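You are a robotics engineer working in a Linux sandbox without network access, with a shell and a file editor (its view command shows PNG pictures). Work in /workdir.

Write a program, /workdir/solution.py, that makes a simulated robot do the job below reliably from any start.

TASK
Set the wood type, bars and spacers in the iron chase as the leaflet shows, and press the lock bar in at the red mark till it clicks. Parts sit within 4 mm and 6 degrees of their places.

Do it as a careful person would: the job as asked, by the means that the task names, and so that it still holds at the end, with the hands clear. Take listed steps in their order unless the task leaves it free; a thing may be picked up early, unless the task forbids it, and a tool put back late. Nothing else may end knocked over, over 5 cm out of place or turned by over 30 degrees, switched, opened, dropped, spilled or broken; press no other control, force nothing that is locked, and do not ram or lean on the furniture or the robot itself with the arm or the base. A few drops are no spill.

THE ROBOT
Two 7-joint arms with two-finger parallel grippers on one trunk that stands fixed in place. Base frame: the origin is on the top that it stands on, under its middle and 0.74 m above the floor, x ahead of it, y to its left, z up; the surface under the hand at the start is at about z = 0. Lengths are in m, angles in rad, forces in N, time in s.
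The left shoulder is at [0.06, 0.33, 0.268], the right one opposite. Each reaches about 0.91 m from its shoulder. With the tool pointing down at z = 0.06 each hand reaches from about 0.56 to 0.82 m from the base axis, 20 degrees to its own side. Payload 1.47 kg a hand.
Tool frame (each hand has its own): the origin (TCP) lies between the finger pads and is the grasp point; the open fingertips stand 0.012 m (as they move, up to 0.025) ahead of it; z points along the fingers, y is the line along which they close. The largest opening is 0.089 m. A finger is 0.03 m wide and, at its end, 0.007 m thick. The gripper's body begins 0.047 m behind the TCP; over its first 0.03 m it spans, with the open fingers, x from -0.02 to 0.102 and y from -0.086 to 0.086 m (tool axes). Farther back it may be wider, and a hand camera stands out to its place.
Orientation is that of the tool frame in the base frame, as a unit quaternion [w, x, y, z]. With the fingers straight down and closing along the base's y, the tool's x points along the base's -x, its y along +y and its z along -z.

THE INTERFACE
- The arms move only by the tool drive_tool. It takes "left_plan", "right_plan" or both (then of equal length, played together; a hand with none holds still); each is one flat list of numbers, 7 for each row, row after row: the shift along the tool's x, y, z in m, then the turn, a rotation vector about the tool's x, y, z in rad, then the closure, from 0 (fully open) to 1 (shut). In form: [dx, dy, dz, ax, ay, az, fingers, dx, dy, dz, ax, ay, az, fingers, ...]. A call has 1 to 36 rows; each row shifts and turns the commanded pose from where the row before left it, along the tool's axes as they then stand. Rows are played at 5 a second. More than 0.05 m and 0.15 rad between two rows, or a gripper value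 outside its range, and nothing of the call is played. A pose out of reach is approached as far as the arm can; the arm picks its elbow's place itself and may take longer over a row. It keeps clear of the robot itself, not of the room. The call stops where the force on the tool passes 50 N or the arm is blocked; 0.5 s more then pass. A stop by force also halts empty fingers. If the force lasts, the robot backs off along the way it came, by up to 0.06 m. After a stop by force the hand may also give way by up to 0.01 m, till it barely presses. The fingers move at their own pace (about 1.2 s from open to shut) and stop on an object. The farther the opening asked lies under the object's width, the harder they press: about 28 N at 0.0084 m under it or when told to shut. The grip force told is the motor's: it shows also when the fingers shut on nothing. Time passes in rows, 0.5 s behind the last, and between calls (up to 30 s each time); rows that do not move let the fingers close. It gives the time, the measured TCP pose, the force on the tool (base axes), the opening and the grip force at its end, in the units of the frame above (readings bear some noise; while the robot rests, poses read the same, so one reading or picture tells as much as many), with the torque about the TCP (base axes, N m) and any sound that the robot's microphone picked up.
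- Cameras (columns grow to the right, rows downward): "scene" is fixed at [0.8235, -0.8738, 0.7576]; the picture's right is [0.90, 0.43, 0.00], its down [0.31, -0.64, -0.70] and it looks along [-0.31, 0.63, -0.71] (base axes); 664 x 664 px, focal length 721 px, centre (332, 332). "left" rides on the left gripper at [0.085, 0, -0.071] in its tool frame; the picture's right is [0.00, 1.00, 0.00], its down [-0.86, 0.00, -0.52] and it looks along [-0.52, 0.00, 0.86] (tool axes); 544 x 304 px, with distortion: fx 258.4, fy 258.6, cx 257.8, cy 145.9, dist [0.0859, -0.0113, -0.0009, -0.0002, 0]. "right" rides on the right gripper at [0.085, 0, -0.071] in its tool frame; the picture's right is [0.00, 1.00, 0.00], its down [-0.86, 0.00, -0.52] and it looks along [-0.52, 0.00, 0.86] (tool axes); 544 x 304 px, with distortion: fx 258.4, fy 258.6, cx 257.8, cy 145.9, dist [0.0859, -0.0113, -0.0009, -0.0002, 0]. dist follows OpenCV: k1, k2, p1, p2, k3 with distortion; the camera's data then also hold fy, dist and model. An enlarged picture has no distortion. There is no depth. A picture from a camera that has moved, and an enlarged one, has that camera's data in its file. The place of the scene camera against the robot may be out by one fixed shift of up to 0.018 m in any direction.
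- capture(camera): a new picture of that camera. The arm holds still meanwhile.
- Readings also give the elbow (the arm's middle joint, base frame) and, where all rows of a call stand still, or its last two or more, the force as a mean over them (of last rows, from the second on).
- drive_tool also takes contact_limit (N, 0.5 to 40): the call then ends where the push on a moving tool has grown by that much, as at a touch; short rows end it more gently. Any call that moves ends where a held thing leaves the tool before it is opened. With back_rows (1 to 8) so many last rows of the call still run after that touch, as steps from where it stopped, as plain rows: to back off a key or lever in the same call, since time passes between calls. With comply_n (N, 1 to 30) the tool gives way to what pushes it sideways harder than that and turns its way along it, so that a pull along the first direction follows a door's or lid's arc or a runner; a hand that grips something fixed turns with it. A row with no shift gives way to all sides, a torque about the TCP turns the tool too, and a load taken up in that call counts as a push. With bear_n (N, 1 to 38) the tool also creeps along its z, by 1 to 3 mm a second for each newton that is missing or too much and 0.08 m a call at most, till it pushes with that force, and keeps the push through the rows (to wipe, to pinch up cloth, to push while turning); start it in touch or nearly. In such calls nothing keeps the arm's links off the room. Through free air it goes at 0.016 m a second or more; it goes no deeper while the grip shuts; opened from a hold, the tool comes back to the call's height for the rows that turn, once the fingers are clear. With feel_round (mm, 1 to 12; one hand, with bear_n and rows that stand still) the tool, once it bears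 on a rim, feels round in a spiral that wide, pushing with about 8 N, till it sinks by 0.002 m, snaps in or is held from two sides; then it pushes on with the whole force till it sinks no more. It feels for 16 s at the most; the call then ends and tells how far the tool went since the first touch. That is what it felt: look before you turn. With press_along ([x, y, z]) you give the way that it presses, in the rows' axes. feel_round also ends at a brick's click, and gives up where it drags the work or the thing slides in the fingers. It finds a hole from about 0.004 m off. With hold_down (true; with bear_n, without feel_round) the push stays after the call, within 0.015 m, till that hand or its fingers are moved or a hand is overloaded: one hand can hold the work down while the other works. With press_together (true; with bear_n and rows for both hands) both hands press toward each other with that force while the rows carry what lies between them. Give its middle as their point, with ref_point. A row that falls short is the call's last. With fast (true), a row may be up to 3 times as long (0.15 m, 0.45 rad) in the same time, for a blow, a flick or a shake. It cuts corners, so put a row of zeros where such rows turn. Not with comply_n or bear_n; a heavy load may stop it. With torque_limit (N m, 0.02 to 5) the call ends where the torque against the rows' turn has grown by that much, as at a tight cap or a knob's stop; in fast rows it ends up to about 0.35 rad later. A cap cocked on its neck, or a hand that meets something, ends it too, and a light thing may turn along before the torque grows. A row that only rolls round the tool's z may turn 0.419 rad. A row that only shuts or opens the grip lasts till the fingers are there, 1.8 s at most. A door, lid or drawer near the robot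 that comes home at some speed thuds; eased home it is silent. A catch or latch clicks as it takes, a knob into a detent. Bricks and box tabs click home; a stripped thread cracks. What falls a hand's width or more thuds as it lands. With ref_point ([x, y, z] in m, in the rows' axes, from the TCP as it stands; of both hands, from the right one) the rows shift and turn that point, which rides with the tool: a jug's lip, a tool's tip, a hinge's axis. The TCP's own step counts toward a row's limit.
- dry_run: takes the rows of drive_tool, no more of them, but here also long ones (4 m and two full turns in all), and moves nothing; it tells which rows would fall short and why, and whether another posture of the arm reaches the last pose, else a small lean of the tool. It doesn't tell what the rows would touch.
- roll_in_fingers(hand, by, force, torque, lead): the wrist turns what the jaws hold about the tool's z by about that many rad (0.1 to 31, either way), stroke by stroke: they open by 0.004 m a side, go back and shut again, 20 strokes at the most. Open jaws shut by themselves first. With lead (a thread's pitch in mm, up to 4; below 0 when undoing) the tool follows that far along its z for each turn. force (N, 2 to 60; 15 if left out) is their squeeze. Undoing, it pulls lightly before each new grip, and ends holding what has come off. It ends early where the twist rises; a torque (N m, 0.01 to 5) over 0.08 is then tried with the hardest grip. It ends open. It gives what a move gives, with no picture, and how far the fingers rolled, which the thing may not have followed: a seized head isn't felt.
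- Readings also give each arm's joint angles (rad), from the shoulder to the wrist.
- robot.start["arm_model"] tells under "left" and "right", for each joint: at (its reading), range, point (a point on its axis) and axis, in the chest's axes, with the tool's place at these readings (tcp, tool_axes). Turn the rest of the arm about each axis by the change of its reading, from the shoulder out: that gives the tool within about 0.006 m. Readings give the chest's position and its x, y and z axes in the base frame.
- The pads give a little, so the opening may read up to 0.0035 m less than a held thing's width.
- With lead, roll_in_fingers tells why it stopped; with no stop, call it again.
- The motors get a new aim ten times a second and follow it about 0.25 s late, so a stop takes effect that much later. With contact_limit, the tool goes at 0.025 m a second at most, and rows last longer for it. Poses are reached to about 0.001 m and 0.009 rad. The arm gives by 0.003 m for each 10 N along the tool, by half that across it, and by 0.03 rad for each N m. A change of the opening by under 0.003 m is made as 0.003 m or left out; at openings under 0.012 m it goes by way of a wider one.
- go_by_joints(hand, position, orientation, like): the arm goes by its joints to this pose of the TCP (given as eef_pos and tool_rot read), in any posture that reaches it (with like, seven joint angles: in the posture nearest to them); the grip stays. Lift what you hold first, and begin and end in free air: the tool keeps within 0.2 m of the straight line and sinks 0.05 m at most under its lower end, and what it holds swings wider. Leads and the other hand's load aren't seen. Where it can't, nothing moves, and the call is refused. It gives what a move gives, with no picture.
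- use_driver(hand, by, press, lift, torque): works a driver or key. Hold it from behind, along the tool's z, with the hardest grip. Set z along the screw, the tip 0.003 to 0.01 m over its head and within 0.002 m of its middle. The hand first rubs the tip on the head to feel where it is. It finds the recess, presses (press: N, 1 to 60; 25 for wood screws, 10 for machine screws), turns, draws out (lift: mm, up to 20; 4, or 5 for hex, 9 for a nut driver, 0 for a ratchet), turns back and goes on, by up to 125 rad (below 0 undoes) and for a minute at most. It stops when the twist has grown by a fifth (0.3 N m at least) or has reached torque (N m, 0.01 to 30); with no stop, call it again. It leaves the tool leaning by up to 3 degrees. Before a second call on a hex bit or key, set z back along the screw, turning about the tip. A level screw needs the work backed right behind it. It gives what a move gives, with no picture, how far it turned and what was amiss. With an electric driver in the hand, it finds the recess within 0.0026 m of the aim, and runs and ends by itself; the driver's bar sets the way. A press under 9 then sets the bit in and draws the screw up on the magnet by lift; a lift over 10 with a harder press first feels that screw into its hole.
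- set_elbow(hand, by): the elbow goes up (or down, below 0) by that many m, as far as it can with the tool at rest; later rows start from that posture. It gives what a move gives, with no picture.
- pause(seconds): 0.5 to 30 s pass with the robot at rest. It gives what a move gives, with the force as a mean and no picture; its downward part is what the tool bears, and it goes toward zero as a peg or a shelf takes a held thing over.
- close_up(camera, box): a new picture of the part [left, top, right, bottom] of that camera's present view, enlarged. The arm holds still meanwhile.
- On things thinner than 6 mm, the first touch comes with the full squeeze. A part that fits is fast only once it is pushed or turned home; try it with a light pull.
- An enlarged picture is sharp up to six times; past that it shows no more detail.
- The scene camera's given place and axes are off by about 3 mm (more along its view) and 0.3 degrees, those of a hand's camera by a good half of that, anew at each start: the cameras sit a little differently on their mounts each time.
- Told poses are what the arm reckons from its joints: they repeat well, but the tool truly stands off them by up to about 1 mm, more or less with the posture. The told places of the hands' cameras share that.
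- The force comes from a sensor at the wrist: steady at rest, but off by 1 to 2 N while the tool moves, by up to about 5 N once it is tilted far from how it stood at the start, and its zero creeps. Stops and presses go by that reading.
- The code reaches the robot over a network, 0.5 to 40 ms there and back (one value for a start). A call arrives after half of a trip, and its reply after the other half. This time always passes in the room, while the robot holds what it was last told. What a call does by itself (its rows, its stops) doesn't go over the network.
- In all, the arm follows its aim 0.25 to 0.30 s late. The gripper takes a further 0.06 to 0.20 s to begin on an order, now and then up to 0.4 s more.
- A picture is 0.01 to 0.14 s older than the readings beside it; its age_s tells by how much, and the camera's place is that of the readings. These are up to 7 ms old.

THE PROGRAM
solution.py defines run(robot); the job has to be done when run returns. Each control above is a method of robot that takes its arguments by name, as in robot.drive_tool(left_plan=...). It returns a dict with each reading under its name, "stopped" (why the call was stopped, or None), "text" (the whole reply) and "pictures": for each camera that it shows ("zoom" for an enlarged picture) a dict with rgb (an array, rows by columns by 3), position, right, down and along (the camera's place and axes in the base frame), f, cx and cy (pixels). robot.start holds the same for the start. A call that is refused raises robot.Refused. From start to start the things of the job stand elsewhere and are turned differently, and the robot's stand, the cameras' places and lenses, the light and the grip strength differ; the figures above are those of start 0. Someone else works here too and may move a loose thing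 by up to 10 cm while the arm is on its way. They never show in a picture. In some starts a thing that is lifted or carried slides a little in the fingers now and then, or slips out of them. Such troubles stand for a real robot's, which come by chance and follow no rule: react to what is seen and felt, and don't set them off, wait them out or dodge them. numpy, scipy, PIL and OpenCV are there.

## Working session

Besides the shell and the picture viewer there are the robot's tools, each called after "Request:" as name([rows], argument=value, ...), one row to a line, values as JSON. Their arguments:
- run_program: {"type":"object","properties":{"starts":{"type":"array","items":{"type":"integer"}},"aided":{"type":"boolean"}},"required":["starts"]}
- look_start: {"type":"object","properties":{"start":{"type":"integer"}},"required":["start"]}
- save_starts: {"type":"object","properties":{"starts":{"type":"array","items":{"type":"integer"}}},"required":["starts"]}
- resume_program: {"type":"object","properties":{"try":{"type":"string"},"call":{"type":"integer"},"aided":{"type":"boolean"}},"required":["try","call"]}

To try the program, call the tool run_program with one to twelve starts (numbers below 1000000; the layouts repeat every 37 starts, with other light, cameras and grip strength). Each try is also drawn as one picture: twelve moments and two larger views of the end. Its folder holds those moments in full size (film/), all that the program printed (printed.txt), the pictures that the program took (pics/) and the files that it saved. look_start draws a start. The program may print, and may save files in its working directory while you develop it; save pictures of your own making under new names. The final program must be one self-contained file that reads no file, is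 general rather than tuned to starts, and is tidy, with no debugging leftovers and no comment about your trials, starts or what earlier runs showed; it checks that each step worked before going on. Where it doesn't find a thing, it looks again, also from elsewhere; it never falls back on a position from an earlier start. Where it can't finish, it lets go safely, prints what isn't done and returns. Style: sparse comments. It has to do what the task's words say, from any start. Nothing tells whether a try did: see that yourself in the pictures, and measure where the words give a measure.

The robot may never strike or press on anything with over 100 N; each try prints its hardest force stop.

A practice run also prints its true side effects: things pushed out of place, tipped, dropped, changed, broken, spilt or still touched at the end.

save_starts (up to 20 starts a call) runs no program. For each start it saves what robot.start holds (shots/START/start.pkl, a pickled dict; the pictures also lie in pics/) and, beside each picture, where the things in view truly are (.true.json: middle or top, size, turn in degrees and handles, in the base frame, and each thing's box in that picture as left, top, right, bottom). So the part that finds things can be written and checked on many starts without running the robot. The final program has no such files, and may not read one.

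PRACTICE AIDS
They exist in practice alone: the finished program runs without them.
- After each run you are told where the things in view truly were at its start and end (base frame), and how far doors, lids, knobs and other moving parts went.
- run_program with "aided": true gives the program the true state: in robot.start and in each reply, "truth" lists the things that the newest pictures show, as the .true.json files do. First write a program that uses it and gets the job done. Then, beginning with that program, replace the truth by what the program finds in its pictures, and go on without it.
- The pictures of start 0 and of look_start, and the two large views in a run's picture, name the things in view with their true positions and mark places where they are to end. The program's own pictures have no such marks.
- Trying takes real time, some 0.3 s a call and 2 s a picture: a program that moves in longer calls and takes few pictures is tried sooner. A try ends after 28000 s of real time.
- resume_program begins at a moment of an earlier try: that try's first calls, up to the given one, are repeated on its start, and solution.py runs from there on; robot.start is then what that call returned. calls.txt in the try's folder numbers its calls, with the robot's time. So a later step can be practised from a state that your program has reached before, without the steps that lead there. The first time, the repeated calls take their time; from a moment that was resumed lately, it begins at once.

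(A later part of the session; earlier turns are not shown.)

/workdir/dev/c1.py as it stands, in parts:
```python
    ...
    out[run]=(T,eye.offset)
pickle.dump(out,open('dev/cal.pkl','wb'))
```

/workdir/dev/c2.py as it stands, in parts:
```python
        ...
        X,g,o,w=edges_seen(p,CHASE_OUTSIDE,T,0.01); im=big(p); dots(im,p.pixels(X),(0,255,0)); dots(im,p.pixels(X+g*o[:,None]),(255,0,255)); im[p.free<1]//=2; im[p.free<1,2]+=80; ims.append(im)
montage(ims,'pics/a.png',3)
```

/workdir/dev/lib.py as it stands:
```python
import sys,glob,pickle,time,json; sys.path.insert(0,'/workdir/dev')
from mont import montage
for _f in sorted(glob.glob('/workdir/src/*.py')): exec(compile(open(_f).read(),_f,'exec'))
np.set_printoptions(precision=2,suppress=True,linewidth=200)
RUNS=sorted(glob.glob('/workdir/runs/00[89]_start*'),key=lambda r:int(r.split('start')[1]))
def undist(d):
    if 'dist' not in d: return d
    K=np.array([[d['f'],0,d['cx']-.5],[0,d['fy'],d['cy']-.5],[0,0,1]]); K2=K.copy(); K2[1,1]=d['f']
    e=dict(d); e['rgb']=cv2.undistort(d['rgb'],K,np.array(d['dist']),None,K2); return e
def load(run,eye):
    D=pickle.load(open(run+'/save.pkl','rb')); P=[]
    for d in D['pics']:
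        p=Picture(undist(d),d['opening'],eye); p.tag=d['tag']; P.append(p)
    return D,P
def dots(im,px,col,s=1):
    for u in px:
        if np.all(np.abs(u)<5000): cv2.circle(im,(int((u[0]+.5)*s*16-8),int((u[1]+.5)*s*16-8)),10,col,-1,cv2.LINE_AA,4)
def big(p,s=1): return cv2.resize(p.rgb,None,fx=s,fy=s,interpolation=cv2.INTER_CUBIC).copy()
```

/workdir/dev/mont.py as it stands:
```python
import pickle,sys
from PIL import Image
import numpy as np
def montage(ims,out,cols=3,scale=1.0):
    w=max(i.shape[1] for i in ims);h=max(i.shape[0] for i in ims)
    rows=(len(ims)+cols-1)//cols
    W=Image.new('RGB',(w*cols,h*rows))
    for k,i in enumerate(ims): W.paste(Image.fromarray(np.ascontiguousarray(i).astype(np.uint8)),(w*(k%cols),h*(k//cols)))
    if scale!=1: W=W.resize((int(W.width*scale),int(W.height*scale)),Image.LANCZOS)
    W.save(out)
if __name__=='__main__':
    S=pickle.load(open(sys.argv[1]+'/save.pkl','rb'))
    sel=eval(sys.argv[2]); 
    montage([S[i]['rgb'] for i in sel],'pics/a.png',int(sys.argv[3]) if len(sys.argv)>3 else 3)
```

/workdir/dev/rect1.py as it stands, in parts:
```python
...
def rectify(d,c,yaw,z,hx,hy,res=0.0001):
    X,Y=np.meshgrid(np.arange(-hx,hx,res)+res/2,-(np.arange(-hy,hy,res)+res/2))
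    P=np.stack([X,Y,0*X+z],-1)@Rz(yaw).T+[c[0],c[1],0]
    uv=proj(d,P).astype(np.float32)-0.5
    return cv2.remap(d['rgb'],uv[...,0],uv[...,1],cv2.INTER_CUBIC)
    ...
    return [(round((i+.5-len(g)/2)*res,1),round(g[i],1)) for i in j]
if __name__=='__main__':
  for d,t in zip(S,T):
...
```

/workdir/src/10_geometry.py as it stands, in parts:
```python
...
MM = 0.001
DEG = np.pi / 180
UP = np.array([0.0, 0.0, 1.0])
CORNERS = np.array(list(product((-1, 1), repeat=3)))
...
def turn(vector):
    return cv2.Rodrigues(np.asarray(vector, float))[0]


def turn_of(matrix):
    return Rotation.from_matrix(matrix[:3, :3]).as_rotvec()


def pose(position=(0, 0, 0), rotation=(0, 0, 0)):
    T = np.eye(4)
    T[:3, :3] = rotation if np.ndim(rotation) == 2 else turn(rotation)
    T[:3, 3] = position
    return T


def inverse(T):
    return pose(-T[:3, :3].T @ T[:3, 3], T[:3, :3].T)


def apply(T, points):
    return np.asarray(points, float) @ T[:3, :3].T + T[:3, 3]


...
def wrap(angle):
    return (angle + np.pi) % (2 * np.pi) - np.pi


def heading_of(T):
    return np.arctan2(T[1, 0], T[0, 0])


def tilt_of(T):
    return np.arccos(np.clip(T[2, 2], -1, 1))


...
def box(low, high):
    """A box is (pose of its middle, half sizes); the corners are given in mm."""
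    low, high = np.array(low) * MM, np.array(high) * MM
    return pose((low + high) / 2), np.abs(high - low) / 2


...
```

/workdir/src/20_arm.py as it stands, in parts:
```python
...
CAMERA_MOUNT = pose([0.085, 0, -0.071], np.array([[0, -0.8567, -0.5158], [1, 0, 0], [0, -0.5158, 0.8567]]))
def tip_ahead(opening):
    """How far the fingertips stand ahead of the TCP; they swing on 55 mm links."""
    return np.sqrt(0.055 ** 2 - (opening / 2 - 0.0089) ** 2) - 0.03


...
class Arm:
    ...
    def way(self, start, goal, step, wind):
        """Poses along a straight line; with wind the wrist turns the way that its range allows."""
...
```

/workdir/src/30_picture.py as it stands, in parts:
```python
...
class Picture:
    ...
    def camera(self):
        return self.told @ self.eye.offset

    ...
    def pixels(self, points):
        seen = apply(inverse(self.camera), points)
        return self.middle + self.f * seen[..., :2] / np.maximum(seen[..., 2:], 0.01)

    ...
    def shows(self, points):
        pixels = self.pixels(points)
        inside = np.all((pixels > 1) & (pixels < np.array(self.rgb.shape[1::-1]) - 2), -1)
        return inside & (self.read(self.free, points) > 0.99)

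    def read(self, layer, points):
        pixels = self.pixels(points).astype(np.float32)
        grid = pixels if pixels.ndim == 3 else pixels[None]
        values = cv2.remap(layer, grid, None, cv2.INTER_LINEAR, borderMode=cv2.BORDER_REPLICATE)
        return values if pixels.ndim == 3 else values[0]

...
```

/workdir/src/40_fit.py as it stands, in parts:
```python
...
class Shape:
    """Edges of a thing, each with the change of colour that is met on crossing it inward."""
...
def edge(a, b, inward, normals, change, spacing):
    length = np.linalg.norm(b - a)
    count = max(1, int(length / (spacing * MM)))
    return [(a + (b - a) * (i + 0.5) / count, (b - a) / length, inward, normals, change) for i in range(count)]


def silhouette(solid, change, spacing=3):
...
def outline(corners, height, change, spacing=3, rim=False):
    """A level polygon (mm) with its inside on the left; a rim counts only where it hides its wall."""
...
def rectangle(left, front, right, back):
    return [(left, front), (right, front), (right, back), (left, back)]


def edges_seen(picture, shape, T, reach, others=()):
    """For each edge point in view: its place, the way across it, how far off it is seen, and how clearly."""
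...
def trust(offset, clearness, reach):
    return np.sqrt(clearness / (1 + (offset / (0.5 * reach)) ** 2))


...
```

```bash
cd /workdir; cat > dev/c3.py <<'E'
from lib import *
cal=pickle.load(open('dev/cal.pkl','rb'))
def cal2(eye,P,T,fz,fk,frot):
    k=1.0; f0=[p.f for p in P]
    for reach in (1.5,1,.8,.6,.6,.6):
        firm=np.r_[0,0,fz,0,1,1,1,frot,frot,frot,fk]
        rows=[np.c_[np.diag(firm),-firm*np.r_[0,0,T[2,3]-.014,0,eye.offset[:3,3],turn_of(eye.offset),k-1]]]
        for p in P:
            X,g,o,c=edges_seen(p,CHASE,T,reach*MM); way,ray=g@p.camera[:3,:3],apply(inverse(p.camera),X)
            rows.append(np.c_[g,np.cross(X-T[:3,3],g)[:,2],-way,np.cross(way,ray),(way[:,:2]*ray[:,:2]).sum(1),o]*trust(o,c,reach*MM)[:,None])
        rows=np.vstack(rows); x=np.linalg.lstsq(rows[:,:-1],rows[:,-1],rcond=None)[0]
        T=pose(T[:3,3]+x[:3],turn(x[3]*UP)@T[:3,:3]); eye.offset=eye.offset@pose(x[4:7],x[7:10]); k*=1+x[10]
        for p,f in zip(P,f0): p.f=f*k
    R=[edges_seen(p,CHASE,T,0.0006) for p in P]
    for p,f in zip(P,f0): p.f=f
    return T,k,R
for run in RUNS:
    eye=Eye(); D,P=load(run,eye); P=[p for p in P if p.tag in('calz',) or p is P[11]]
    for fz,fk,fr in ((0,100,.2),(100,0,.2),(0,0,.2)):
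        T,eye.offset=cal[run]
        T,k,R=cal2(eye,P,T,fz,fk,fr)
        print(run[-7:],T[:3,3]*1e3,'%.2f'%(heading_of(T)/DEG),eye.offset[:3,3]*1e3,turn_of(eye.offset)/DEG,'%.4f'%k,np.array([np.sqrt((w*o**2).sum()/w.sum())*1e3 for _,_,o,w in R]))
E
python dev/c3.py | awk 'NR%3==0 || NR<7'; python - <<'E'
import pickle,numpy as np
for s in range(0,8):
    d=pickle.load(open(f'/workdir/shots/{s}/start.pkl','rb')); p=d['pictures']['right']; print(s,p['f'],p['fy'],p['cx'],p['cy'],p['dist'])
E
```

```text
_start0 [ 517.95 -315.01   15.85] -44.86 [-0.29  0.2   4.83] [ 0.01 -0.3   0.03] 1.0000 [0.38 0.48 0.46 0.31 0.33 0.55]
_start0 [ 517.95 -314.95   14.  ] -44.90 [-0.41 -1.56  4.57] [-0.19 -0.29  0.1 ] 1.0073 [0.42 0.48 0.48 0.31 0.38 0.61]
_start0 [ 517.93 -314.98   15.67] -44.86 [-0.3  -0.04  4.08] [-0.03 -0.29  0.03] 1.0036 [0.39 0.48 0.45 0.31 0.34 0.58]
_start1 [ 555.07 -348.83   15.38] -44.83 [-0.51 -1.66  0.25] [ 0.02 -0.07 -0.01] 1.0000 [0.32 0.39 0.38 0.3  0.28 0.5 ]
_start1 [ 555.12 -348.8    14.  ] -44.85 [-0.51 -2.92  0.43] [-0.12 -0.08  0.01] 1.0039 [0.34 0.41 0.43 0.26 0.33 0.53]
_start1 [ 555.07 -348.82   15.31] -44.83 [-0.52 -1.72  0.06] [ 0.02 -0.07 -0.01] 1.0010 [0.32 0.39 0.38 0.3  0.28 0.5 ]
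_start3 [ 519.26 -316.13   17.58] -44.75 [-0.56  0.14 -2.41] [ 0.04  0.32 -0.32] 0.9935 [0.31 0.51 0.43 0.41 0.41 0.48]
_start4 [ 520.65 -315.02   15.03] -44.78 [ 1.69 -1.81  1.48] [-0.29 -0.06 -0.14] 1.0006 [0.34 0.37 0.37 0.31 0.26 0.54]
_start6 [ 520.67 -314.02   17.92] -44.82 [-0.46 -2.11 -1.31] [-0.29  0.12 -0.1 ] 1.0009 [0.46 0.43 0.44 0.25 0.27 0.71]
_start7 [ 520.12 -315.6    16.03] -44.98 [-0.51  0.67 -1.01] [0.03 0.12 0.07] 1.0013 [0.35 0.46 0.35 0.33 0.22 0.47]
_start8 [ 520.69 -314.56   15.97] -45.11 [ 0.86 -0.42 -3.45] [-0.14 -0.22  0.1 ] 0.9979 [0.31 0.37 0.44 0.27 0.33 0.45]
start10 [ 485.73 -349.56   17.52] -44.60 [-0.07 -0.83 -1.16] [-0.06  0.   -0.19] 1.0008 [0.4  0.49 0.42 0.32 0.32 0.48]
start12 [ 520.24 -314.34   15.71] -44.46 [1.06 1.88 0.66] [-0.28  0.33 -0.33] 1.0038 [0.42 0.44 0.5  0.34 0.33 0.56]
start16 [ 483.84 -350.37   15.87] -44.90 [ 1.51  1.11 -4.61] [-0.29  0.06 -0.01] 0.9956 [0.37 0.36 0.46 0.31 0.27 0.46]
start17 [ 590.97 -386.23   15.97] -45.00 [ 0.06 -0.84 -1.06] [ 0.04  0.05 -0.22] 0.9977 [0.4  0.35 0.32 0.27 0.24 0.44]
0 258.4 258.6 257.8 145.9 [ 0.0859 -0.0113 -0.0009 -0.0002  0.    ]
1 258.4 258.6 257.8 145.9 [ 0.0859 -0.0113 -0.0009 -0.0002  0.    ]
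2 258.4 258.6 257.8 145.9 [ 0.0859 -0.0113 -0.0009 -0.0002  0.    ]
3 258.4 258.6 257.8 145.9 [ 0.0859 -0.0113 -0.0009 -0.0002  0.    ]
4 258.4 258.6 257.8 145.9 [ 0.0859 -0.0113 -0.0009 -0.0002  0.    ]
5 258.4 258.6 257.8 145.9 [ 0.0859 -0.0113 -0.0009 -0.0002  0.    ]
6 258.4 258.6 257.8 145.9 [ 0.0859 -0.0113 -0.0009 -0.0002  0.    ]
7 258.4 258.6 257.8 145.9 [ 0.0859 -0.0113 -0.0009 -0.0002  0.    ]
```

```bash
cd /workdir; cat > dev/g2.py <<'E'
import sys; sys.path.insert(0,'dev')
from rect1 import *
G={}
for d,t in zip(S,T):
    if 'letter' not in t['name']: continue
    im=rectify(d,t['centre'],np.radians(t['yaw']),0.032,0.018,0.027,0.00005).astype(np.float32)
    im=cv2.GaussianBlur(im,(0,0),2)
    ink=im[...,0]; lo=np.percentile(ink[200:-200,150:-150],20)
    # ink is dark and neutral
    m=((im[...,0]-im[...,2]*0.6)<lo*0.4+26).astype(np.uint8)
    n,lab,st,_=cv2.connectedComponentsWithStats(m); k=1+st[1:,4].argmax(); m=(lab==k).astype(np.uint8)
    cs,h=cv2.findContours(m,cv2.RETR_CCOMP,cv2.CHAIN_APPROX_NONE); cs=[c for c in cs if cv2.contourArea(c)>2000]
    o=max(cs,key=len)[:,0].astype(float)
    # straighten by the dominant straight edges
    r=cv2.minAreaRect(o.astype(np.float32)); a=np.radians((r[2]+45)%90-45)
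    if t['name'][-1] in 'st': 
        a=0 if t['name'][-1]=='s' else a
    if t['name'][-1]=='t':
        top=o[(o[:,1]<o[:,1].min()+20)]; top=top[(top[:,0]>top[:,0].min()+30)&(top[:,0]<top[:,0].max()-30)]; a=np.polyfit(top[:,0],top[:,1],1)[0]
    if t['name'][-1]=='p':
        top=o[(o[:,0]>o[:,0].max()-25)]; top=top[(top[:,1]>top[:,1].min()+40)&(top[:,1]<top[:,1].max()-40)]; a=-np.polyfit(top[:,1],top[:,0],1)[0]
    R=np.array([[np.cos(a),np.sin(a)],[-np.sin(a),np.cos(a)]]); o=o@R.T
    c=(o.max(0)+o.min(0))/2; s=41.4/np.ptp(o[:,1]); polys=[]
    for cc in sorted(cs,key=len,reverse=True):
        q=((cc[:,0]@R.T)-c)*s*[1,-1]; q=cv2.approxPolyDP(q.astype(np.float32),0.22,True)[:,0]; polys.append(np.round(q,1))
    G[t['name'][-1].upper()]=polys; print(t['name'],'%.2f'%np.degrees(a),'w %.2f'%(np.ptp(o[:,0])*s)); [print('   ',' '.join('%g,%g'%(round(float(x),1),round(float(y),1)) for x,y in q)) for q in polys]
E
python dev/g2.py
```

```text
poster letter o 0.00 w 23.02
    -1.3,20.7 -3.7,20.4 -7.8,18.6 -9.7,16.7 -11,14.1 -11.5,9.5 -11.5,-9.9 -10.4,-15 -9.4,-16.7 -8.2,-18.1 -7,-19.1 -4,-20.3 -1.4,-20.7 1.8,-20.7 5.3,-19.9 7.8,-18.6 9.9,-16.3 11.1,-13.7 11.5,-11.4 11.5,11.1 11,13.8 10,16.2 7.8,18.6 3.7,20.4
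    -0.2,13.3 1.4,12.7 2.2,10.9 2.5,4.1 2.4,-10.7 1.7,-12.7 0.3,-13.4 -0.9,-13.2 -1.6,-12.6 -2.2,-10.3 -2.4,10.3 -1.8,12.6
poster letter p -0.73 w 22.94
    -6.1,19.7 -9,17.6 -10.9,13.6 -11.4,10.4 -11.4,5.9 -11.1,3.1 -10.2,0.3 -8.6,-2 -6.1,-3.5 -3.9,-4 1.2,-4.3 2,-4.6 2.4,-20.5 11,-20.6 11.3,-20.3 11.3,20.4 -1.7,20.7
    1.9,13.2 2.3,11.4 2.1,3.7 1.7,3.2 0.2,3.2 -1,3.7 -2.1,5.5 -2.1,10.7 -1.5,11.9 -0.5,13
poster letter e -0.90 w 19.54
    9.5,20.6 -8.9,20.5 -9,13.1 -0.6,12.9 0.1,12.3 0.3,9.1 -0.1,4.8 -8.6,4.4 -8.7,-2.8 -8.4,-3 -0.3,-3.2 0.1,-3.8 0.2,-7.1 -0.1,-12.6 -9.6,-12.9 -9.7,-19.4 -9.5,-20.5 2.6,-20.7 9.6,-20.4 9.7,16.7
poster letter n 0.00 w 23.11
    -11.4,20.7 -11.5,-20.5 -2.6,-20.6 -0.1,-10.3 0.8,-8.5 1.6,-8.2 1.2,-9 1.9,-8.7 2.2,-9.4 2.5,-20.6 11.4,-20.6 11.5,20.5 2.1,20.6 -0.2,11.7 -0.8,10.5 -1.4,10.9 -2.4,10.6 -2.6,10.9 -2.9,20.5
poster letter s 0.00 w 22.76
    1.7,20.7 -2.2,20.6 -5.3,19.9 -7,19.1 -8,18.3 -9.8,16 -10.9,12.4 -11,8.9 -2,8.8 -1.7,9.1 -1.8,12.1 -1,13 -0.2,13.3 1,13.3 2,12.7 2.4,11.9 2.3,10.4 1.2,8.4 -6.9,1.3 -9.2,-1.3 -10.5,-3.5 -11.3,-6.7 -11.3,-11.1 -10.8,-13.5 -9.6,-16.6 -7,-19.3 -4.4,-20.3 -2.2,-20.7 1,-20.7 4.3,-20.2 7.9,-18.6 9.2,-17.3 10.4,-15.4 11.1,-13.2 11.3,-11.2 11.2,-5.4 2.6,-5.3 2.3,-6.1 2.4,-11.2 1.9,-12.6 0.9,-13.3 -0.3,-13.5 -1.6,-12.9 -2.1,-12 -2.4,-9.5 -1.6,-6.6 1.2,-3.4 7.1,1.6 9.1,3.7 10.3,5.5 11.2,8.5 11.1,12.6 10.6,14.7 9.5,16.9 6.5,19.5 4.3,20.3
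poster letter t -0.59 w 20.78
    10,20.6 -10.3,20.5 -10.3,13.1 -5.2,12.6 -4.8,11.6 -4.6,-20 -4.4,-20.5 -1.3,-20.7 4.6,-20.4 4.8,12.4 5.3,12.9 10.2,13 10.4,19.2
poster letter u -0.28 w 22.95
    -11.2,20.6 -11.4,20 -11.3,-10.8 -10.7,-14.3 -9,-17.4 -7.4,-18.9 -4.9,-20.1 -3,-20.5 1.6,-20.7 5.5,-19.9 7.4,-19 8.7,-17.9 10.4,-15.3 11.2,-12.5 11.3,20.3 10.7,20.6 2.6,20.4 2.4,-11.4 1.2,-13 -0.4,-13.3 -1.7,-12.6 -2.4,-10.5 -2.5,20.3 -3.1,20.7
poster letter d -0.43 w 23.32
    11.5,20.6 -2.6,20.7 -6.1,19.9 -8.4,18.7 -9.7,17.5 -10.8,15.6 -11.6,11.8 -11.5,-11.2 -11,-13.9 -10,-16.3 -8.4,-18.6 -6.1,-20 -3.2,-20.6 11.6,-20.6
    1.3,13.5 2.1,13.1 2.3,11.5 2.2,-12.5 1.9,-13.3 0.1,-13.6 -1.2,-13 -2.2,-11.8 -2.3,10.6 -1.9,12.4 -1.4,13.1
poster letter i -0.53 w 9.05
    -4.1,20.6 -4.5,20.2 -4.5,-20.2 -3.8,-20.7 4.1,-20.6 4.4,-20.4 4.4,20.4 4.1,20.7
poster letter o 0.58 w 22.91
    -1.1,20.7 -4,20.3 -7.6,18.7 -9.8,16.6 -10.9,14.4 -11.5,10.9 -11.4,-10.1 -11,-13.1 -10.2,-15.4 -8.2,-18.1 -4.4,-20.2 -1.4,-20.7 1.3,-20.7 4.8,-20 7.5,-18.6 9.6,-16.6 10.7,-14.5 11.4,-11.1 11.4,11.3 10.9,14 9.7,16.6 7.5,18.8 5.3,19.9 3.5,20.4
    -0,13.3 1.6,12.6 2.2,10.9 2.5,-10.1 2.3,-11.5 1.7,-12.7 1,-13.3 -0.4,-13.5 -1.6,-12.6 -2.2,-10.9 -2.5,10.2 -1.6,12.6 -1,13.1
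```

```bash
cd /workdir; cat > src/45_things.py <<'E'

# ---------------------------------------------------------------- the things of the job

ANY, LIGHTER, DARKER, IRON = (0, 0, 0), (0.3, 0.6, 0.1), (-0.3, -0.6, -0.1), (-0.3, -1, 0.9)
INKED, AMBER, BROWN, RED = (-0.7, -0.3, 0), (0.7, 0, -0.7), (0.4, -0.4, -0.6), (0.5, -0.9, 0)

# The chase's frame lies on the middle of its floor: x along the rows, y away from the red mark.
RIM, HALF_ROW, HALF_DEPTH = 13 * MM, 75 * MM, 81 * MM
CHASE_BODY = box([-89, -95, -5], [89, 95, 13])
WALLS = [box([-89, -95, -5], [-75, 95, 13]), box([75, -95, -5], [89, 95, 13]),
         box([-89, -95, -5], [89, -81, 13]), box([-89, 81, -5], [89, 95, 13])]
CHASE_OUTSIDE = Shape(WALLS, silhouette(CHASE_BODY, IRON, 4))
CHASE = Shape(WALLS, [row for row in silhouette(CHASE_BODY, DARKER, 4) if row[0][2] > 0],
              outline(rectangle(-75, -81, 75, 81), 0, LIGHTER, 4),
              outline(rectangle(-75, -81, 75, 81), 13, LIGHTER, 4, rim=True),
              outline(rectangle(-40.3, -92.3, 40.3, -83.7), 13, RED))

# Width of each block and the mirrored face of its letter as seen from above, in mm.
TYPE = {
    "O": (26.8, "0,20.7 -3.9,20.3 -7.7,18.6 -10.3,15.4 -11.5,11 -11.5,-11 -10.3,-15.4 -7.7,-18.6 -3.9,-20.3 0,-20.7 "
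                "3.9,-20.3 7.7,-18.6 10.3,-15.4 11.5,-11 11.5,11 10.3,15.4 7.7,18.6 3.9,20.3 | "
                "0,13.4 1.7,12.6 2.3,10.5 2.3,-10.5 1.7,-12.6 0,-13.4 -1.7,-12.6 -2.3,-10.5 -2.3,10.5 -1.7,12.6"),
    "P": (26.8, "-1.7,20.7 -6.1,19.7 -9,17.6 -10.9,13.6 -11.4,10.4 -11.4,5.9 -10.2,0.3 -8.6,-2 -6.1,-3.5 -2,-4.2 "
                "2.2,-4.2 2.2,-20.7 11.4,-20.7 11.4,20.7 | 2.2,13.2 2.2,3.2 -0.8,3.5 -2.1,5.5 -2.1,10.7 -0.8,12.9"),
    "E": (23.2, "9.7,20.7 -9,20.7 -9,12.9 0.2,12.9 0.2,4.5 -8.6,4.5 -8.6,-3.2 0.2,-3.2 0.2,-12.8 -9.7,-12.8 "
                "-9.7,-20.7 9.7,-20.7"),
    "N": (27.0, "-11.5,20.7 -11.5,-20.7 -2.3,-20.7 2.2,-1 2.6,-20.7 11.5,-20.7 11.5,20.7 2.3,20.7 -2.2,1 -2.6,20.7"),
    "S": (26.6, "1.7,20.7 -2.2,20.6 -7,19.1 -9.8,16 -10.9,12.4 -11,8.8 -1.8,8.8 -1.7,12.1 0.3,13.4 2.3,12 2,9.6 "
                "-6.9,1.3 -10.3,-3.2 -11.4,-6.7 -11.3,-11.1 -9.6,-16.6 -7,-19.3 -2.2,-20.7 4.3,-20.2 7.9,-18.6 "
                "10.4,-15.4 11.3,-11.2 11.3,-5.3 2.4,-5.3 2.3,-11.8 0,-13.5 -2.1,-12 -2.2,-8 1.2,-3.4 7.1,1.6 "
                "10.1,5.2 11.2,8.5 11.1,12.6 9.5,16.9 6.5,19.5"),
    "T": (24.7, "10.3,20.7 -10.3,20.7 -10.3,12.9 -4.7,12.9 -4.7,-20.7 4.7,-20.7 4.7,12.9 10.3,12.9"),
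    "U": (26.7, "-11.4,20.7 -11.4,-10.8 -10.5,-14.8 -7.9,-18.5 -4.2,-20.3 0,-20.7 4.2,-20.3 7.9,-18.5 10.5,-14.8 "
                "11.4,-10.8 11.4,20.7 2.4,20.7 2.4,-10.7 1.6,-12.7 0,-13.3 -1.6,-12.7 -2.4,-10.7 -2.4,20.7"),
    "D": (27.1, "11.6,20.7 -2.6,20.7 -6.1,19.9 -9,18.2 -10.8,15.4 -11.6,11.5 -11.6,-11.5 -10.6,-15.4 -8.6,-18.4 "
                "-6.1,-19.9 -2.6,-20.7 11.6,-20.7 | 2.3,13.5 2.3,-13.5 -0.8,-13.3 -2.3,-11.3 -2.3,11.3 -0.8,13.3"),
    "I": (14.0, "-4.5,20.7 -4.5,-20.7 4.5,-20.7 4.5,20.7"),
}


class Kind:
    """A sort of part, in a frame at its middle whose axes are those of the chase once it is set."""

    def __init__(self, name, size):
        self.name, self.size, self.half = name, np.array(size) * MM, np.array(size) * MM / 2
        self.letter, self.long, self.two_way = name in TYPE, size[0] > 100, name not in tuple("PESTUD")
        x, y, z = np.array(size) / 2
        self.solids = [box([-x, -y, -z], [x, y, z])]
        if self.letter:
            self.face = [np.array([xy.split(",") for xy in loop.split()], float) for loop in TYPE[name][1].split("|")]
            body = box([-x, -y, -z], [x, y, z - 3])
            relief = box([*self.face[0].min(0), z - 3], [*self.face[0].max(0), z])
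            self.shape = Shape([body, relief], silhouette(body, AMBER),
                               *(outline(loop, z, INKED, 2.5) for loop in self.face))
        elif name == "lock":
            self.solids = body, rib = [box([-x, -y, -z], [x, y, 13 - z]), box([-40, -6, 13 - z], [40, 6, z])]
            self.shape = Shape(self.solids, silhouette(rib, RED, 2), outline(rectangle(-x, -y, x, y), 13 - z, ANY, 4))
        else:
            self.shape = Shape(self.solids, silhouette(self.solids[0], BROWN if self.long else ANY),
                               outline(rectangle(-x, -y, x, y), z, ANY, 6 if self.long else 3))


KINDS = {name: Kind(name, (width, 45, 23)) for name, (width, _) in TYPE.items()}
KINDS.update(spacer=Kind("spacer", (21, 45, 17)), bar=Kind("bar", (148, 16, 17)), lock=Kind("lock", (148, 20, 22)))
E
cat >> src/40_fit.py <<'E'


def fit(shape, T, pictures, reaches, others=(), level=False):
    """Moves a pose till the shape's edges lie on those in the pictures."""
    for reach in reaches:
        firm = np.r_[0.3, 0.3, 0.3, (10 if level else 0.01) * np.ones(2), 0.01]
        rows = [np.c_[np.diag(firm), np.zeros(6)]]
        for picture in pictures:
            points, across, offset, clearness = edges_seen(picture, shape, T, reach * MM, others)
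            rows.append(np.c_[across, np.cross(points - T[:3, 3], across), offset]
                        * trust(offset, clearness, reach * MM)[:, None])
        rows = np.vstack(rows)
        x = np.linalg.lstsq(rows[:, :-1], rows[:, -1], rcond=None)[0]
        T = pose(T[:3, 3] + x[:3], turn(x[3:]) @ T[:3, :3])
    return T


def support(shape, T, pictures, others=()):
    """The share of the edges in view that the pictures show where they should be, and their number."""
    found = [edges_seen(picture, shape, T, 1.0 * MM, others)[2:] for picture in pictures]
    offset, clearness = (np.concatenate(x) for x in zip(*found))
    return np.sum(np.minimum(2 * clearness, 1) * np.exp(-0.5 * (offset / (0.7 * MM)) ** 2)) / max(len(offset), 1), len(offset)
E
cat >> dev/lib.py <<'E'
def kind_of(t):
    n=t['name']
    return KINDS[n[-1].upper()] if 'letter' in n else KINDS['spacer'] if 'spacer' in n else KINDS['lock'] if 'lock' in n else KINDS['bar'] if 'bar' in n else None
def truth_pose(t): return pose(t['centre'],[0,0,t['yaw']*DEG])
def draw(im,p,shape,T,col=(0,255,0),s=1,others=()):
    X,g,o,w=edges_seen(p,shape,T,0.001,others)
    if len(X): dots(im,p.pixels(X),col,s)
E
cat > dev/f1.py <<'E'
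from lib import *
cal=pickle.load(open('dev/cal.pkl','rb')); out={}
for run in RUNS:
    eye=Eye(); D,P=load(run,eye); C,eye.offset=cal[run]; Z=[p for p in P if p.tag=='surz']; res=[]; out[run]=[]
    for t in D['truth']:
        k=kind_of(t)
        if k is None: continue
        T0=truth_pose(t); V=[p for p in Z if p.shows(apply(T0,CORNERS*k.half)).mean()>0.4]
        if not V: print('unseen',t); continue
        T=fit(k.shape,T0,V,(4,3,3,2,2,1.5,1,1)); s,n=support(k.shape,T,V)
        e=np.r_[(T[:3,3]-T0[:3,3])*1e3,wrap(heading_of(T)-heading_of(T0))/DEG,tilt_of(T)/DEG-t['tilt']]
        out[run].append((k.name,T,s,t['tilt']))
        if t['tilt']>2 or s<0.6 or np.abs(e).max()>2.5: print('   ',k.name,len(V),e,'tilt',t['tilt'],'s %.2f'%s,n)
        else: res.append(np.r_[e,s])
    print(run[-7:],len(res),np.mean(res,0),np.std(res,0))
pickle.dump(out,open('dev/fits.pkl','wb'))
E
time python dev/f1.py
```

```text
_start0 16 [-1.57 -0.12 -0.39  0.43  1.1   0.85] [0.42 0.59 0.83 0.4  0.58 0.04]
    lock 6 [ 0.86  0.76 -1.19  0.05 -2.15] tilt 11 s 0.78 487
_start1 15 [0.24 1.52 0.18 0.28 1.15 0.88] [0.54 0.45 0.53 0.34 0.46 0.04]
    spacer 3 [ 1.45 -2.84  0.67  0.34  2.73] tilt 0 s 0.86 275
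    O 1 [ 1.68 -3.12 -1.49 -0.02  1.75] tilt 0 s 0.92 112
    N 4 [ 0.48 -2.61  1.28  0.53  1.78] tilt 0 s 0.70 442
    spacer 3 [ 0.26 -2.57  0.37  0.45  1.53] tilt 0 s 0.80 282
    bar 5 [-0.54 -3.69  7.64  1.32  6.68] tilt 0 s 0.76 488
_start3 11 [ 0.42 -0.68 -0.87 -0.09  0.89  0.85] [0.76 0.95 1.32 0.29 0.59 0.04]
    lock 3 [ 0.95 -0.45  1.43  0.43  0.14] tilt 8 s 0.81 394
_start4 15 [ 1.37 -0.06  0.01  0.26  0.86  0.89] [0.51 0.5  0.36 0.28 0.49 0.03]
    bar 5 [ 0.63  0.29 -0.97 -0.22 -1.68] tilt 13 s 0.87 476
_start6 15 [1.79 0.67 0.15 0.15 0.95 0.88] [0.37 0.5  0.97 0.29 0.46 0.04]
    O 2 [ 2.9  -0.79 -2.18 -0.96  0.45] tilt 21 s 0.93 130
    spacer 3 [ 1.21 -0.36 -0.4  -0.06  3.43] tilt 0 s 0.82 282
    lock 6 [ 1.15 -1.06  1.84  0.64  0.61] tilt 7 s 0.75 349
_start7 13 [ 0.67 -0.61  0.1   0.13  0.87  0.87] [0.46 0.31 0.44 0.34 0.34 0.04]
    O 2 [  7.36   2.02  -9.83  -1.39 -10.2 ] tilt 19 s 0.82 171
    N 1 [ 1.85  0.33  0.24 -0.56  0.05] tilt 18 s 0.92 123
    lock 4 [ 2.27 -1.16 -6.07  0.27 -2.82] tilt 16 s 0.88 434
_start8 13 [ 1.25  0.18 -0.26  0.02  1.15  0.88] [0.64 0.56 0.74 0.18 0.48 0.03]
    bar 7 [ 1.13  0.77 -2.79  0.26  0.33] tilt 0 s 0.93 679
    P 3 [ 3.05  0.49 -1.53  0.36  0.84] tilt 0 s 0.84 321
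    N 4 [3.07 1.2  0.99 0.56 1.47] tilt 0 s 0.75 465
    bar 5 [2.36 0.46 2.83 0.56 2.36] tilt 0 s 0.85 488
    T 3 [ 2.18 -0.16  3.58  0.16  1.47] tilt 0 s 0.84 245
    U 6 [ 2.84  1.19 -1.74 -0.14  0.24] tilt 0 s 0.82 589
    bar 5 [ 1.66  0.06 -0.95 -0.25 -0.91] tilt 11 s 0.86 489
    lock 4 [1.83 0.96 2.76 0.34 0.64] tilt 0 s 0.83 453
start10 8 [1.86 1.01 0.12 0.37 0.9  0.84] [0.3  0.37 1.68 0.36 0.39 0.03]
    O 2 [ 2.43  1.24 -0.96 -0.23 -0.51] tilt 21 s 0.93 160
start12 15 [0.84 0.68 0.1  0.23 0.92 0.89] [0.57 0.53 1.   0.27 0.6  0.03]
    bar 5 [-0.29 -0.52  2.86  0.6   2.85] tilt 0 s 0.84 488
    T 3 [-0.43 -1.43  3.79 -0.18  1.54] tilt 0 s 0.87 281
    U 4 [ -0.16   0.34  -0.75   0.07 -83.58] tilt 90 s 0.20 369
    lock 4 [-0.65  0.03  3.6   0.15  1.77] tilt 0 s 0.82 449
start16 12 [-0.23 -0.09  0.61  0.06  0.99  0.86] [0.41 0.34 0.79 0.43 0.46 0.04]
    bar 5 [ 1.04 -1.36  2.83  0.32  2.55] tilt 0 s 0.85 488
    T 3 [ 2.21 -1.03  2.51 -0.23  1.41] tilt 0 s 0.84 241
    bar 4 [-0.46 -0.28 -0.63 -0.15 -1.3 ] tilt 12 s 0.83 443
    lock 4 [ 0.77 -0.17  3.68  0.02  2.06] tilt 0 s 0.85 428
start17 12 [ 1.1  -0.64  0.45 -0.17  1.04  0.82] [0.65 0.64 0.9  0.41 0.6  0.05]
real	0m12.718s
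user	0m12.791s
sys	0m0.275s
```

```bash
cd /workdir; cat > dev/f2.py <<'E'
from lib import *
src=open('dev/c3.py').read(); exec(src[src.index('cal=pickle'):src.index('for run in RUNS')])
for name,sel,fz,fr in (('vertical zfix',(0,1,2,3,5),100,.3),('all zfree',range(6),0,.3),('all zfree rot.1',range(6),0,.1),('none',None,0,0)):
  M=[];S=[];SU=[]
  for run in RUNS:
    eye=Eye(); D,P=load(run,eye); C,eye.offset=cal[run]; Z=[p for p in P if p.tag=='surz']; res=[]
    Q=[p for p in P if p.tag in('calz',) or p is P[11]]
    if sel is None: eye.offset=np.eye(4)
    else: C,k,R=cal2(eye,[Q[i] for i in sel],C,fz,100,fr)
    for t in D['truth']:
        k=kind_of(t)
        if k is None or t['tilt']>2: continue
        T0=truth_pose(t); V=[p for p in Z if p.shows(apply(T0,CORNERS*k.half)).mean()>0.4]
        T=fit(k.shape,T0,V,(4,3,2,1.5,1)); s,n=support(k.shape,T,V)
        res.append(np.r_[(T[:3,3]-T0[:3,3])*1e3,wrap(heading_of(T)-heading_of(T0))/DEG,s])
    M.append(np.mean(res,0)); S.append(np.std(res,0))
  print(name,'mean',np.mean(M,0),'between',np.std(M,0),'within',np.mean(S,0))
E
time python dev/f2.py
```

```text
vertical zfix mean [0.86 0.11 0.14 0.22 0.86] between [0.99 0.79 0.59 0.13 0.02] within [0.59 0.65 1.52 0.36 0.04]
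all zfree mean [0.27 0.18 1.92 0.16 0.86] between [0.87 0.79 0.58 0.15 0.03] within [0.5  0.53 0.88 0.33 0.05]
all zfree rot.1 mean [0.17 0.25 1.65 0.28 0.82] between [0.84 0.78 0.57 0.25 0.07] within [0.63 0.6  1.21 0.4  0.06]
none mean [0.29 0.28 1.6  0.14 0.77] between [0.73 0.91 1.35 0.2  0.08] within [0.79 0.84 2.79 0.46 0.07]
real	0m42.942s
user	0m51.606s
sys	0m0.851s
```

```bash
cd /workdir; cat > dev/f3.py <<'E'
from lib import *
src=open('dev/c3.py').read(); exec(src[src.index('cal=pickle'):src.index('for run in RUNS')])
ims=[]
for run in [RUNS[i] for i in (0,2,4,9)]:
    eye=Eye(); D,P=load(run,eye); Q=[p for p in P if p.tag in('calz',) or p is P[11]]; offs=[]
    for sel,fz in (((0,1,2,3,5),100),(range(6),0)):
        C,eye.offset=cal[run]; cal2(eye,[Q[i] for i in sel],C,fz,100,.3); offs.append(eye.offset)
    for p,sg in ((P[20],-1),(P[21],1)):
        w=D['pics'][20]['opening']/2; z=tip_ahead(2*w); s=4; im=big(p,s)
        for off,col in zip(offs,((0,255,0),(255,0,255))):
            eye.offset=off
            X=[[x*.0155,sg*w,z-t] for x in(-1,1) for t in np.linspace(0,.02,11)]+[[x*.0155,sg*w,z] for x in np.linspace(-1,1,17)]+[[.0155,sg*(w+y),z] for y in np.linspace(0,.007,5)]
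            px=p.pixels(apply(p.tool,X)); dots(im,px,col,s)
        c=(p.pixels(apply(p.tool,[[0.003,sg*w,z-.003]]))[0]*s).astype(int); ims.append(im[max(c[1]-260,0):c[1]+260,c[0]-200:c[0]+200])
montage(ims,'pics/a.png',4)
E
python dev/f3.py; cat runs/006_start0/printed.txt | head -30
```

```text
small moves
0 [ 0.212   0.0724 -0.3997] [0. 0. 0.] [0.5166, -0.3148, 0.0798]
0 [0. 0. 0.] [0. 0. 0.] [0.5166, -0.3148, 0.0798]
0.0003 [0.0707 0.0707 0.0003] [0. 0. 0.] [0.5166, -0.3149, 0.0798]
0.0003 [0.7781 0.4946 0.002 ] [0. 0. 0.] [0.5168, -0.3158, 0.0798]
0.0003 [-0.0707 -0.0707 -0.0003] [0. 0. 0.] [0.5168, -0.3157, 0.0798]
-0.0003 [0. 0. 0.] [0. 0. 0.] [0.5168, -0.3157, 0.0798]
-0.0003 [0. 0. 0.] [0. 0. 0.] [0.5168, -0.3157, 0.0798]
0.001 [0. 0. 0.] [0. 0. 0.] [0.5168, -0.3157, 0.0798]
-0.001 [0. 0. 0.] [0. 0. 0.] [0.5168, -0.3157, 0.0798]
0.005 [ 4.7373 -0.6383 -0.1043] [0. 0. 0.] [0.5206, -0.3186, 0.0799]
-0.005 [-4.7374  0.2131  0.3024] [0. 0. 0.] [0.5171, -0.3154, 0.0796]
0.02 [19.3746 -0.2933  0.1926] [-0.7633 -1.8504  1.8424] [0.531, -0.3289, 0.0794]
-0.02 [-19.3726   1.1781  -0.2521] [-0.3118  4.4529  2.6262] [0.5165, -0.316, 0.0797]
fix [ 0.5  0.  -0.4] [-1.2132 -8.1532 -3.9666]
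fix [-0.1  0.7  0.2] [-4.4605 -0.317   4.9532]
fix [-0.7  0.1  0.8] [ 2.6121  1.082  -3.9666]
fix [ 0.6 -0.4 -0.2] [0.7653 1.8476 4.9532]
fix [ 0.   0.7 -0.5] [ 0.7658  1.8487 -3.2045]
p centre [ 0.  -0.1] tip z 32.26 [ 0.6 -0.1  0.5] 0.0
p shoulder [ 0.4235 -0.5834] tip z 32.26 [0.4 0.1 1. ] 0.0
p stem [0.118  0.3883] tip z 32.36 [0.2 0.2 0.3] 0.0
lock rib [1.1 1.1] tip z 30.46 [0.1 0.  0.7] 0.0
lock body [ 0.7072 -0.0428] tip z 21.56 [0.1 0.1 0.1] 0.0
wall 1 1 0.002 [-0.7778 68.2358 40.2   ] [ 0.  -0.5  0.1] stopped in row 12 (r
wall 1 1 0.01 [ 0.5657 74.9533 47.9   ] [-0.3 -0.7  0.1] stopped in row 26 (r
wall 1 -1 0.002 [ -0.0707 -66.1145  39.9   ] [0.8 0.5 0.4] stopped in row 8 (ri
wall 1 -1 0.01 [  0.0707 -73.1856  48.9   ] [0.8 0.3 0.3] stopped in row 22 (r
wall 0 1 0.002 [60.5991  0.0707 40.9   ] [-0.2  0.7  0. ] stopped in row 18 (r
wall 0 1 0.01 [60.6698  0.1414 48.1   ] [0.2 0.6 0.4] stopped in row 17 (r
```

View /workdir/pics/a.png

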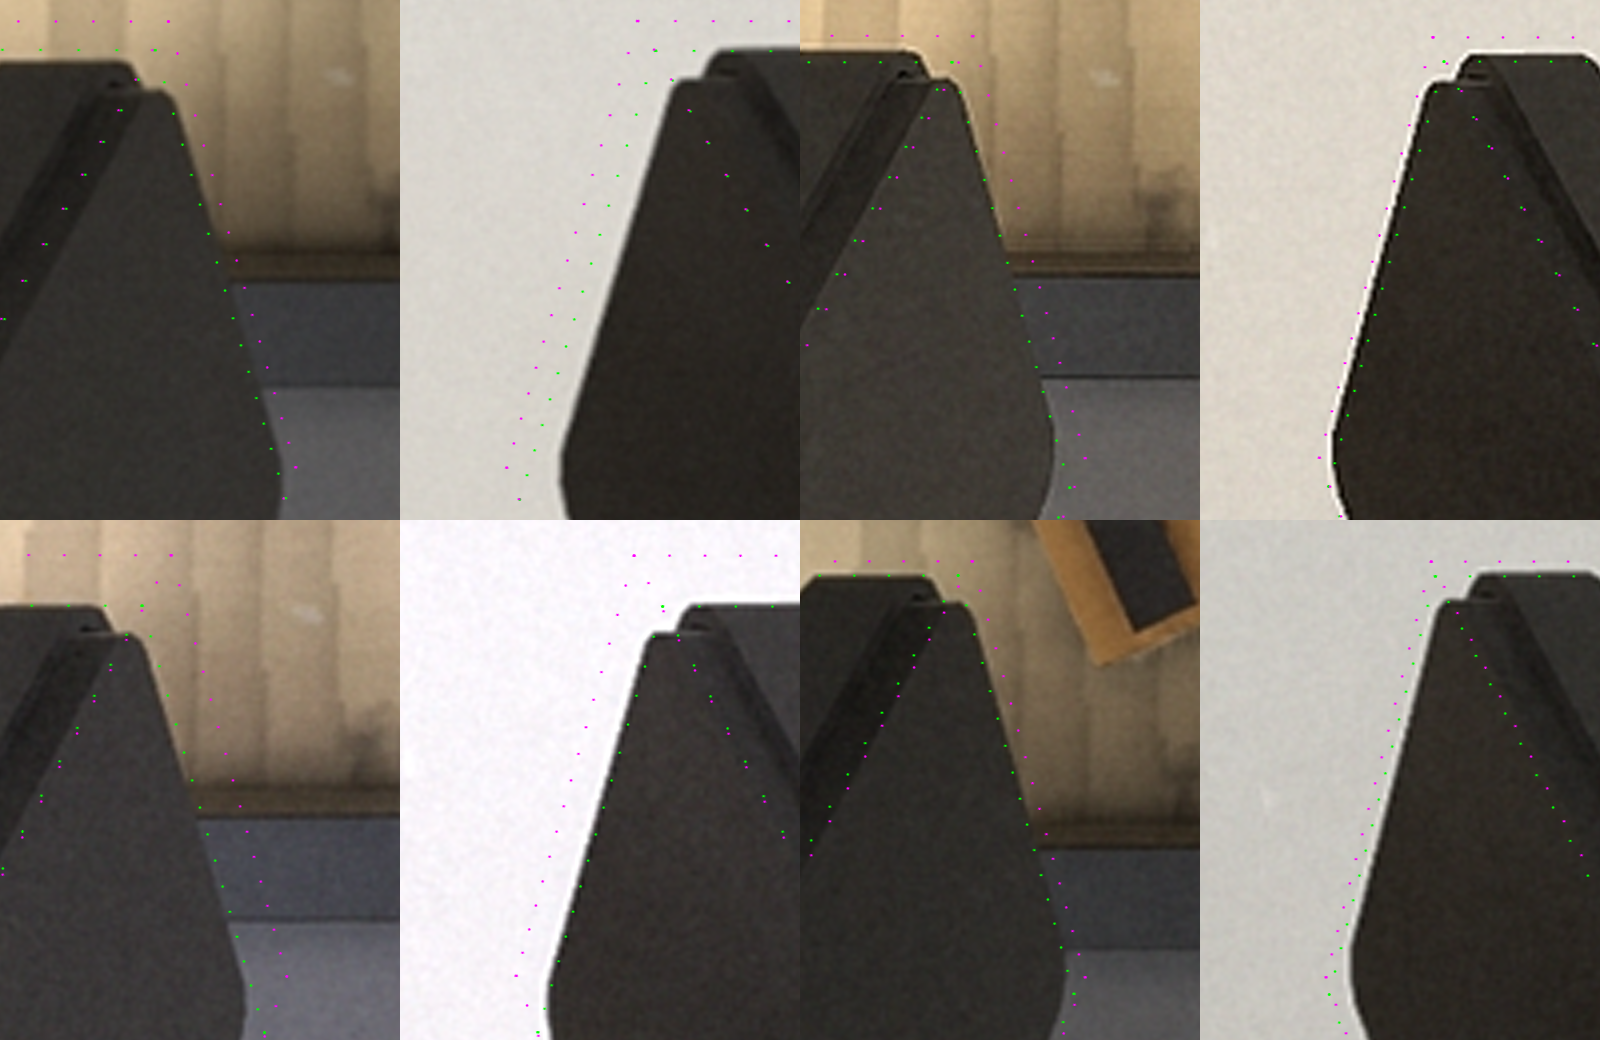

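```bash
cd /workdir; cat > dev/f4.py <<'E'
from lib import *
cal=pickle.load(open('dev/cal.pkl','rb'))
def fingertips(opening,X=15.0):
    y,z,rows=opening/2,tip_ahead(opening),[]
    for side in (-1,1):
        both=(UP,-UP)
        rows+=edge(np.array([-11*MM,side*y,z]),np.array([11*MM,side*y,z]),np.array([0,side,0]),both,DARKER,0.7)
        rows+=edge(np.array([X*MM,side*(y+3*MM),z]),np.array([X*MM,side*(y+6*MM),z]),np.array([-1,0,0]),both,DARKER,0.15)
    return Shape([],rows)
def cal3(eye,P,F,T,wf,frot=.3):
    for reach in (3,2,1.5,1,.8,.6,.6,.6):
        firm=np.r_[0,0,0,0,.1,.1,.1,frot,frot,frot]
        rows=[np.c_[np.diag(firm),-firm*np.r_[0,0,0,0,eye.offset[:3,3],turn_of(eye.offset)]]]
        for p in P:
            X,g,o,c=edges_seen(p,CHASE,T,min(reach,1.5)*MM); way,ray=g@p.camera[:3,:3],apply(inverse(p.camera),X)
            rows.append(np.c_[g,np.cross(X-T[:3,3],g)[:,2],-way,np.cross(way,ray),o]*trust(o,c,reach*MM)[:,None])
        RF=[]
        for p in F:
            X,g,o,c=edges_seen(p,FT,p.tool,reach*MM); way,ray=g@p.camera[:3,:3],apply(inverse(p.camera),X)
            rows.append(wf*np.c_[np.zeros((len(o),4)),-way,np.cross(way,ray),o]*trust(o,c,reach*MM)[:,None]); Xt=apply(inverse(p.tool),X); fr=Xt[:,0]>.014
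            RF.append([np.median(o[~fr])*1e3,np.median(o[fr])*1e3])
        rows=np.vstack(rows); x=np.linalg.lstsq(rows[:,:-1],rows[:,-1],rcond=None)[0]
        T=pose(T[:3,3]+x[:3],turn(x[3]*UP)@T[:3,:3]); eye.offset=eye.offset@pose(x[4:7],x[7:10])
    return T,[edges_seen(p,CHASE,T,0.0006) for p in P],np.array(RF)
if __name__=='__main__':
  out={}
  for run in RUNS:
    eye=Eye(); D,P=load(run,eye); Q=[p for p in P if p.tag in('calz',) or p is P[11]]; Q=[Q[i] for i in (0,1,2,3,5)]
    F=[P[20],P[21]]; FT=fingertips(D['pics'][20]['opening'])
    for p in F: p.free=np.ones_like(p.free)
    for wf in (0,3):
        C,eye.offset=cal[run]
        if wf==0:
            src=open('dev/c3.py').read(); exec(src[src.index('def cal2'):src.index('for run in RUNS')]); T,k,R=cal2(eye,Q,C,100,100,.3); RF=np.zeros(1)
        else: T,R,RF=cal3(eye,Q,F,C,wf)
        print(run[-7:],T[:3,3]*1e3,'%.2f'%(heading_of(T)/DEG),'tool',CAMERA_MOUNT[:3,:3]@eye.offset[:3,3]*1e3,turn_of(eye.offset)/DEG,np.array([np.sqrt((w*o**2).sum()/w.sum())*1e3 for _,_,o,w in R]),RF.ravel())
    out[run]=(T,eye.offset)
  pickle.dump(out,open('dev/cal2.pkl','wb'))
E
python dev/f4.py
```

```text
_start0 [ 518.01 -314.93   14.  ] -44.76 tool [-2.49 -0.66  5.86] [-0.03 -0.21 -0.05] [0.34 0.45 0.5  0.31 0.65] [0.]
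_start0 [ 517.94 -314.81   13.24] -45.00 tool [-3.63 -1.71  6.44] [ 0.16 -0.06  0.28] [0.33 0.48 0.48 0.4  0.69] [ 0.02 -0.02  0.04 -0.05]
_start1 [ 555.13 -348.77   14.  ] -44.78 tool [ 1.38 -0.67  2.32] [ 0.02 -0.03 -0.05] [0.28 0.35 0.36 0.28 0.65] [0.]
_start1 [ 555.09 -348.74   13.95] -44.88 tool [ 0.37 -0.53  2.13] [ 0.2  -0.07  0.03] [0.29 0.39 0.46 0.37 0.7 ] [ 0.06 -0.02  0.03 -0.08]
_start3 [ 519.2  -316.24   14.  ] -45.07 tool [ 1.53  0.46 -0.17] [ 0.12  0.06 -0.03] [0.33 0.42 0.49 0.36 0.59] [0.]
_start3 [ 519.17 -316.29   14.55] -44.98 tool [ 0.85  0.72 -1.  ] [ 0.26  0.03 -0.13] [0.37 0.4  0.54 0.35 0.6 ] [ 0.03 -0.04  0.03 -0.02]
_start4 [ 520.69 -314.98   14.  ] -44.94 tool [0.72 1.87 3.28] [-0.29 -0.12 -0.  ] [0.33 0.34 0.45 0.28 0.67] [0.]
_start4 [ 520.67 -314.94   14.05] -45.02 tool [-0.58  1.62  2.91] [-0.06 -0.09  0.09] [0.36 0.41 0.49 0.36 0.73] [ 0.03 -0.05  0.05 -0.04]
_start6 [ 520.7 -314.    14. ] -44.85 tool [ 2.04 -0.28  3.49] [-0.18  0.1  -0.07] [0.46 0.38 0.5  0.28 0.8 ] [0.]
_start6 [ 520.69 -313.95   14.02] -44.97 tool [1.34 0.34 3.39] [-0.08 -0.03 -0.  ] [0.44 0.41 0.51 0.26 0.93] [ 0.03 -0.02  0.02 -0.05]
_start7 [ 520.15 -315.57   14.  ] -44.94 tool [-0.45 -0.47  0.87] [0.09 0.13 0.  ] [0.34 0.41 0.46 0.32 0.61] [0.]
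_start7 [ 520.14 -315.59   13.76] -45.02 tool [-1.88 -0.67  0.75] [0.33 0.14 0.11] [0.46 0.35 0.48 0.33 0.68] [ 0.03 -0.02  0.02 -0.03]
_start8 [ 520.73 -314.49   14.  ] -44.93 tool [ 2.24  0.47 -1.5 ] [-0.08 -0.12 -0.07] [0.29 0.33 0.48 0.26 0.63] [0.]
_start8 [ 520.7  -314.48   13.88] -45.00 tool [ 1.51  0.68 -1.63] [ 0.05 -0.16 -0.02] [0.3  0.37 0.49 0.28 0.66] [ 0.05 -0.03  0.03 -0.06]
start10 [ 485.71 -349.61   14.  ] -44.79 tool [1.01 0.22 2.86] [-0.   -0.08 -0.03] [0.44 0.47 0.47 0.34 0.63] [0.]
start10 [ 485.69 -349.59   14.73] -44.92 tool [ 0.46 -0.04  2.04] [ 0.09 -0.05  0.12] [0.45 0.49 0.49 0.33 0.64] [ 0.05 -0.03  0.03 -0.04]
start12 [ 520.22 -314.44   14.  ] -44.90 tool [-2.6   2.09  1.87] [-0.22  0.06  0.02] [0.34 0.4  0.47 0.34 0.62] [0.]
start12 [ 520.2  -314.44   13.15] -44.97 tool [-3.08  2.47  2.63] [-0.14 -0.02  0.05] [0.37 0.37 0.47 0.34 0.61] [ 0.   -0.01 -0.   -0.01]
start16 [ 483.83 -350.36   14.  ] -45.00 tool [ 1.81  1.93 -3.88] [-0.23 -0.02  0.01] [0.35 0.32 0.5  0.3  0.63] [0.]
start16 [ 483.84 -350.39   13.65] -45.07 tool [ 0.75  1.41 -3.92] [-0.02  0.05  0.13] [0.41 0.32 0.49 0.34 0.73] [ 0.02 -0.05  0.05 -0.02]
start17 [ 591.   -386.22   14.  ] -45.22 tool [1.69 0.33 0.9 ] [ 0.02 -0.04 -0.03] [0.39 0.33 0.5  0.27 0.59] [0.]
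start17 [ 591.04 -386.25   13.7 ] -45.02 tool [0.74 0.41 0.96] [ 0.19 -0.02 -0.24] [0.43 0.32 0.5  0.31 0.65] [ 0.04 -0.07  0.04 -0.02]
```

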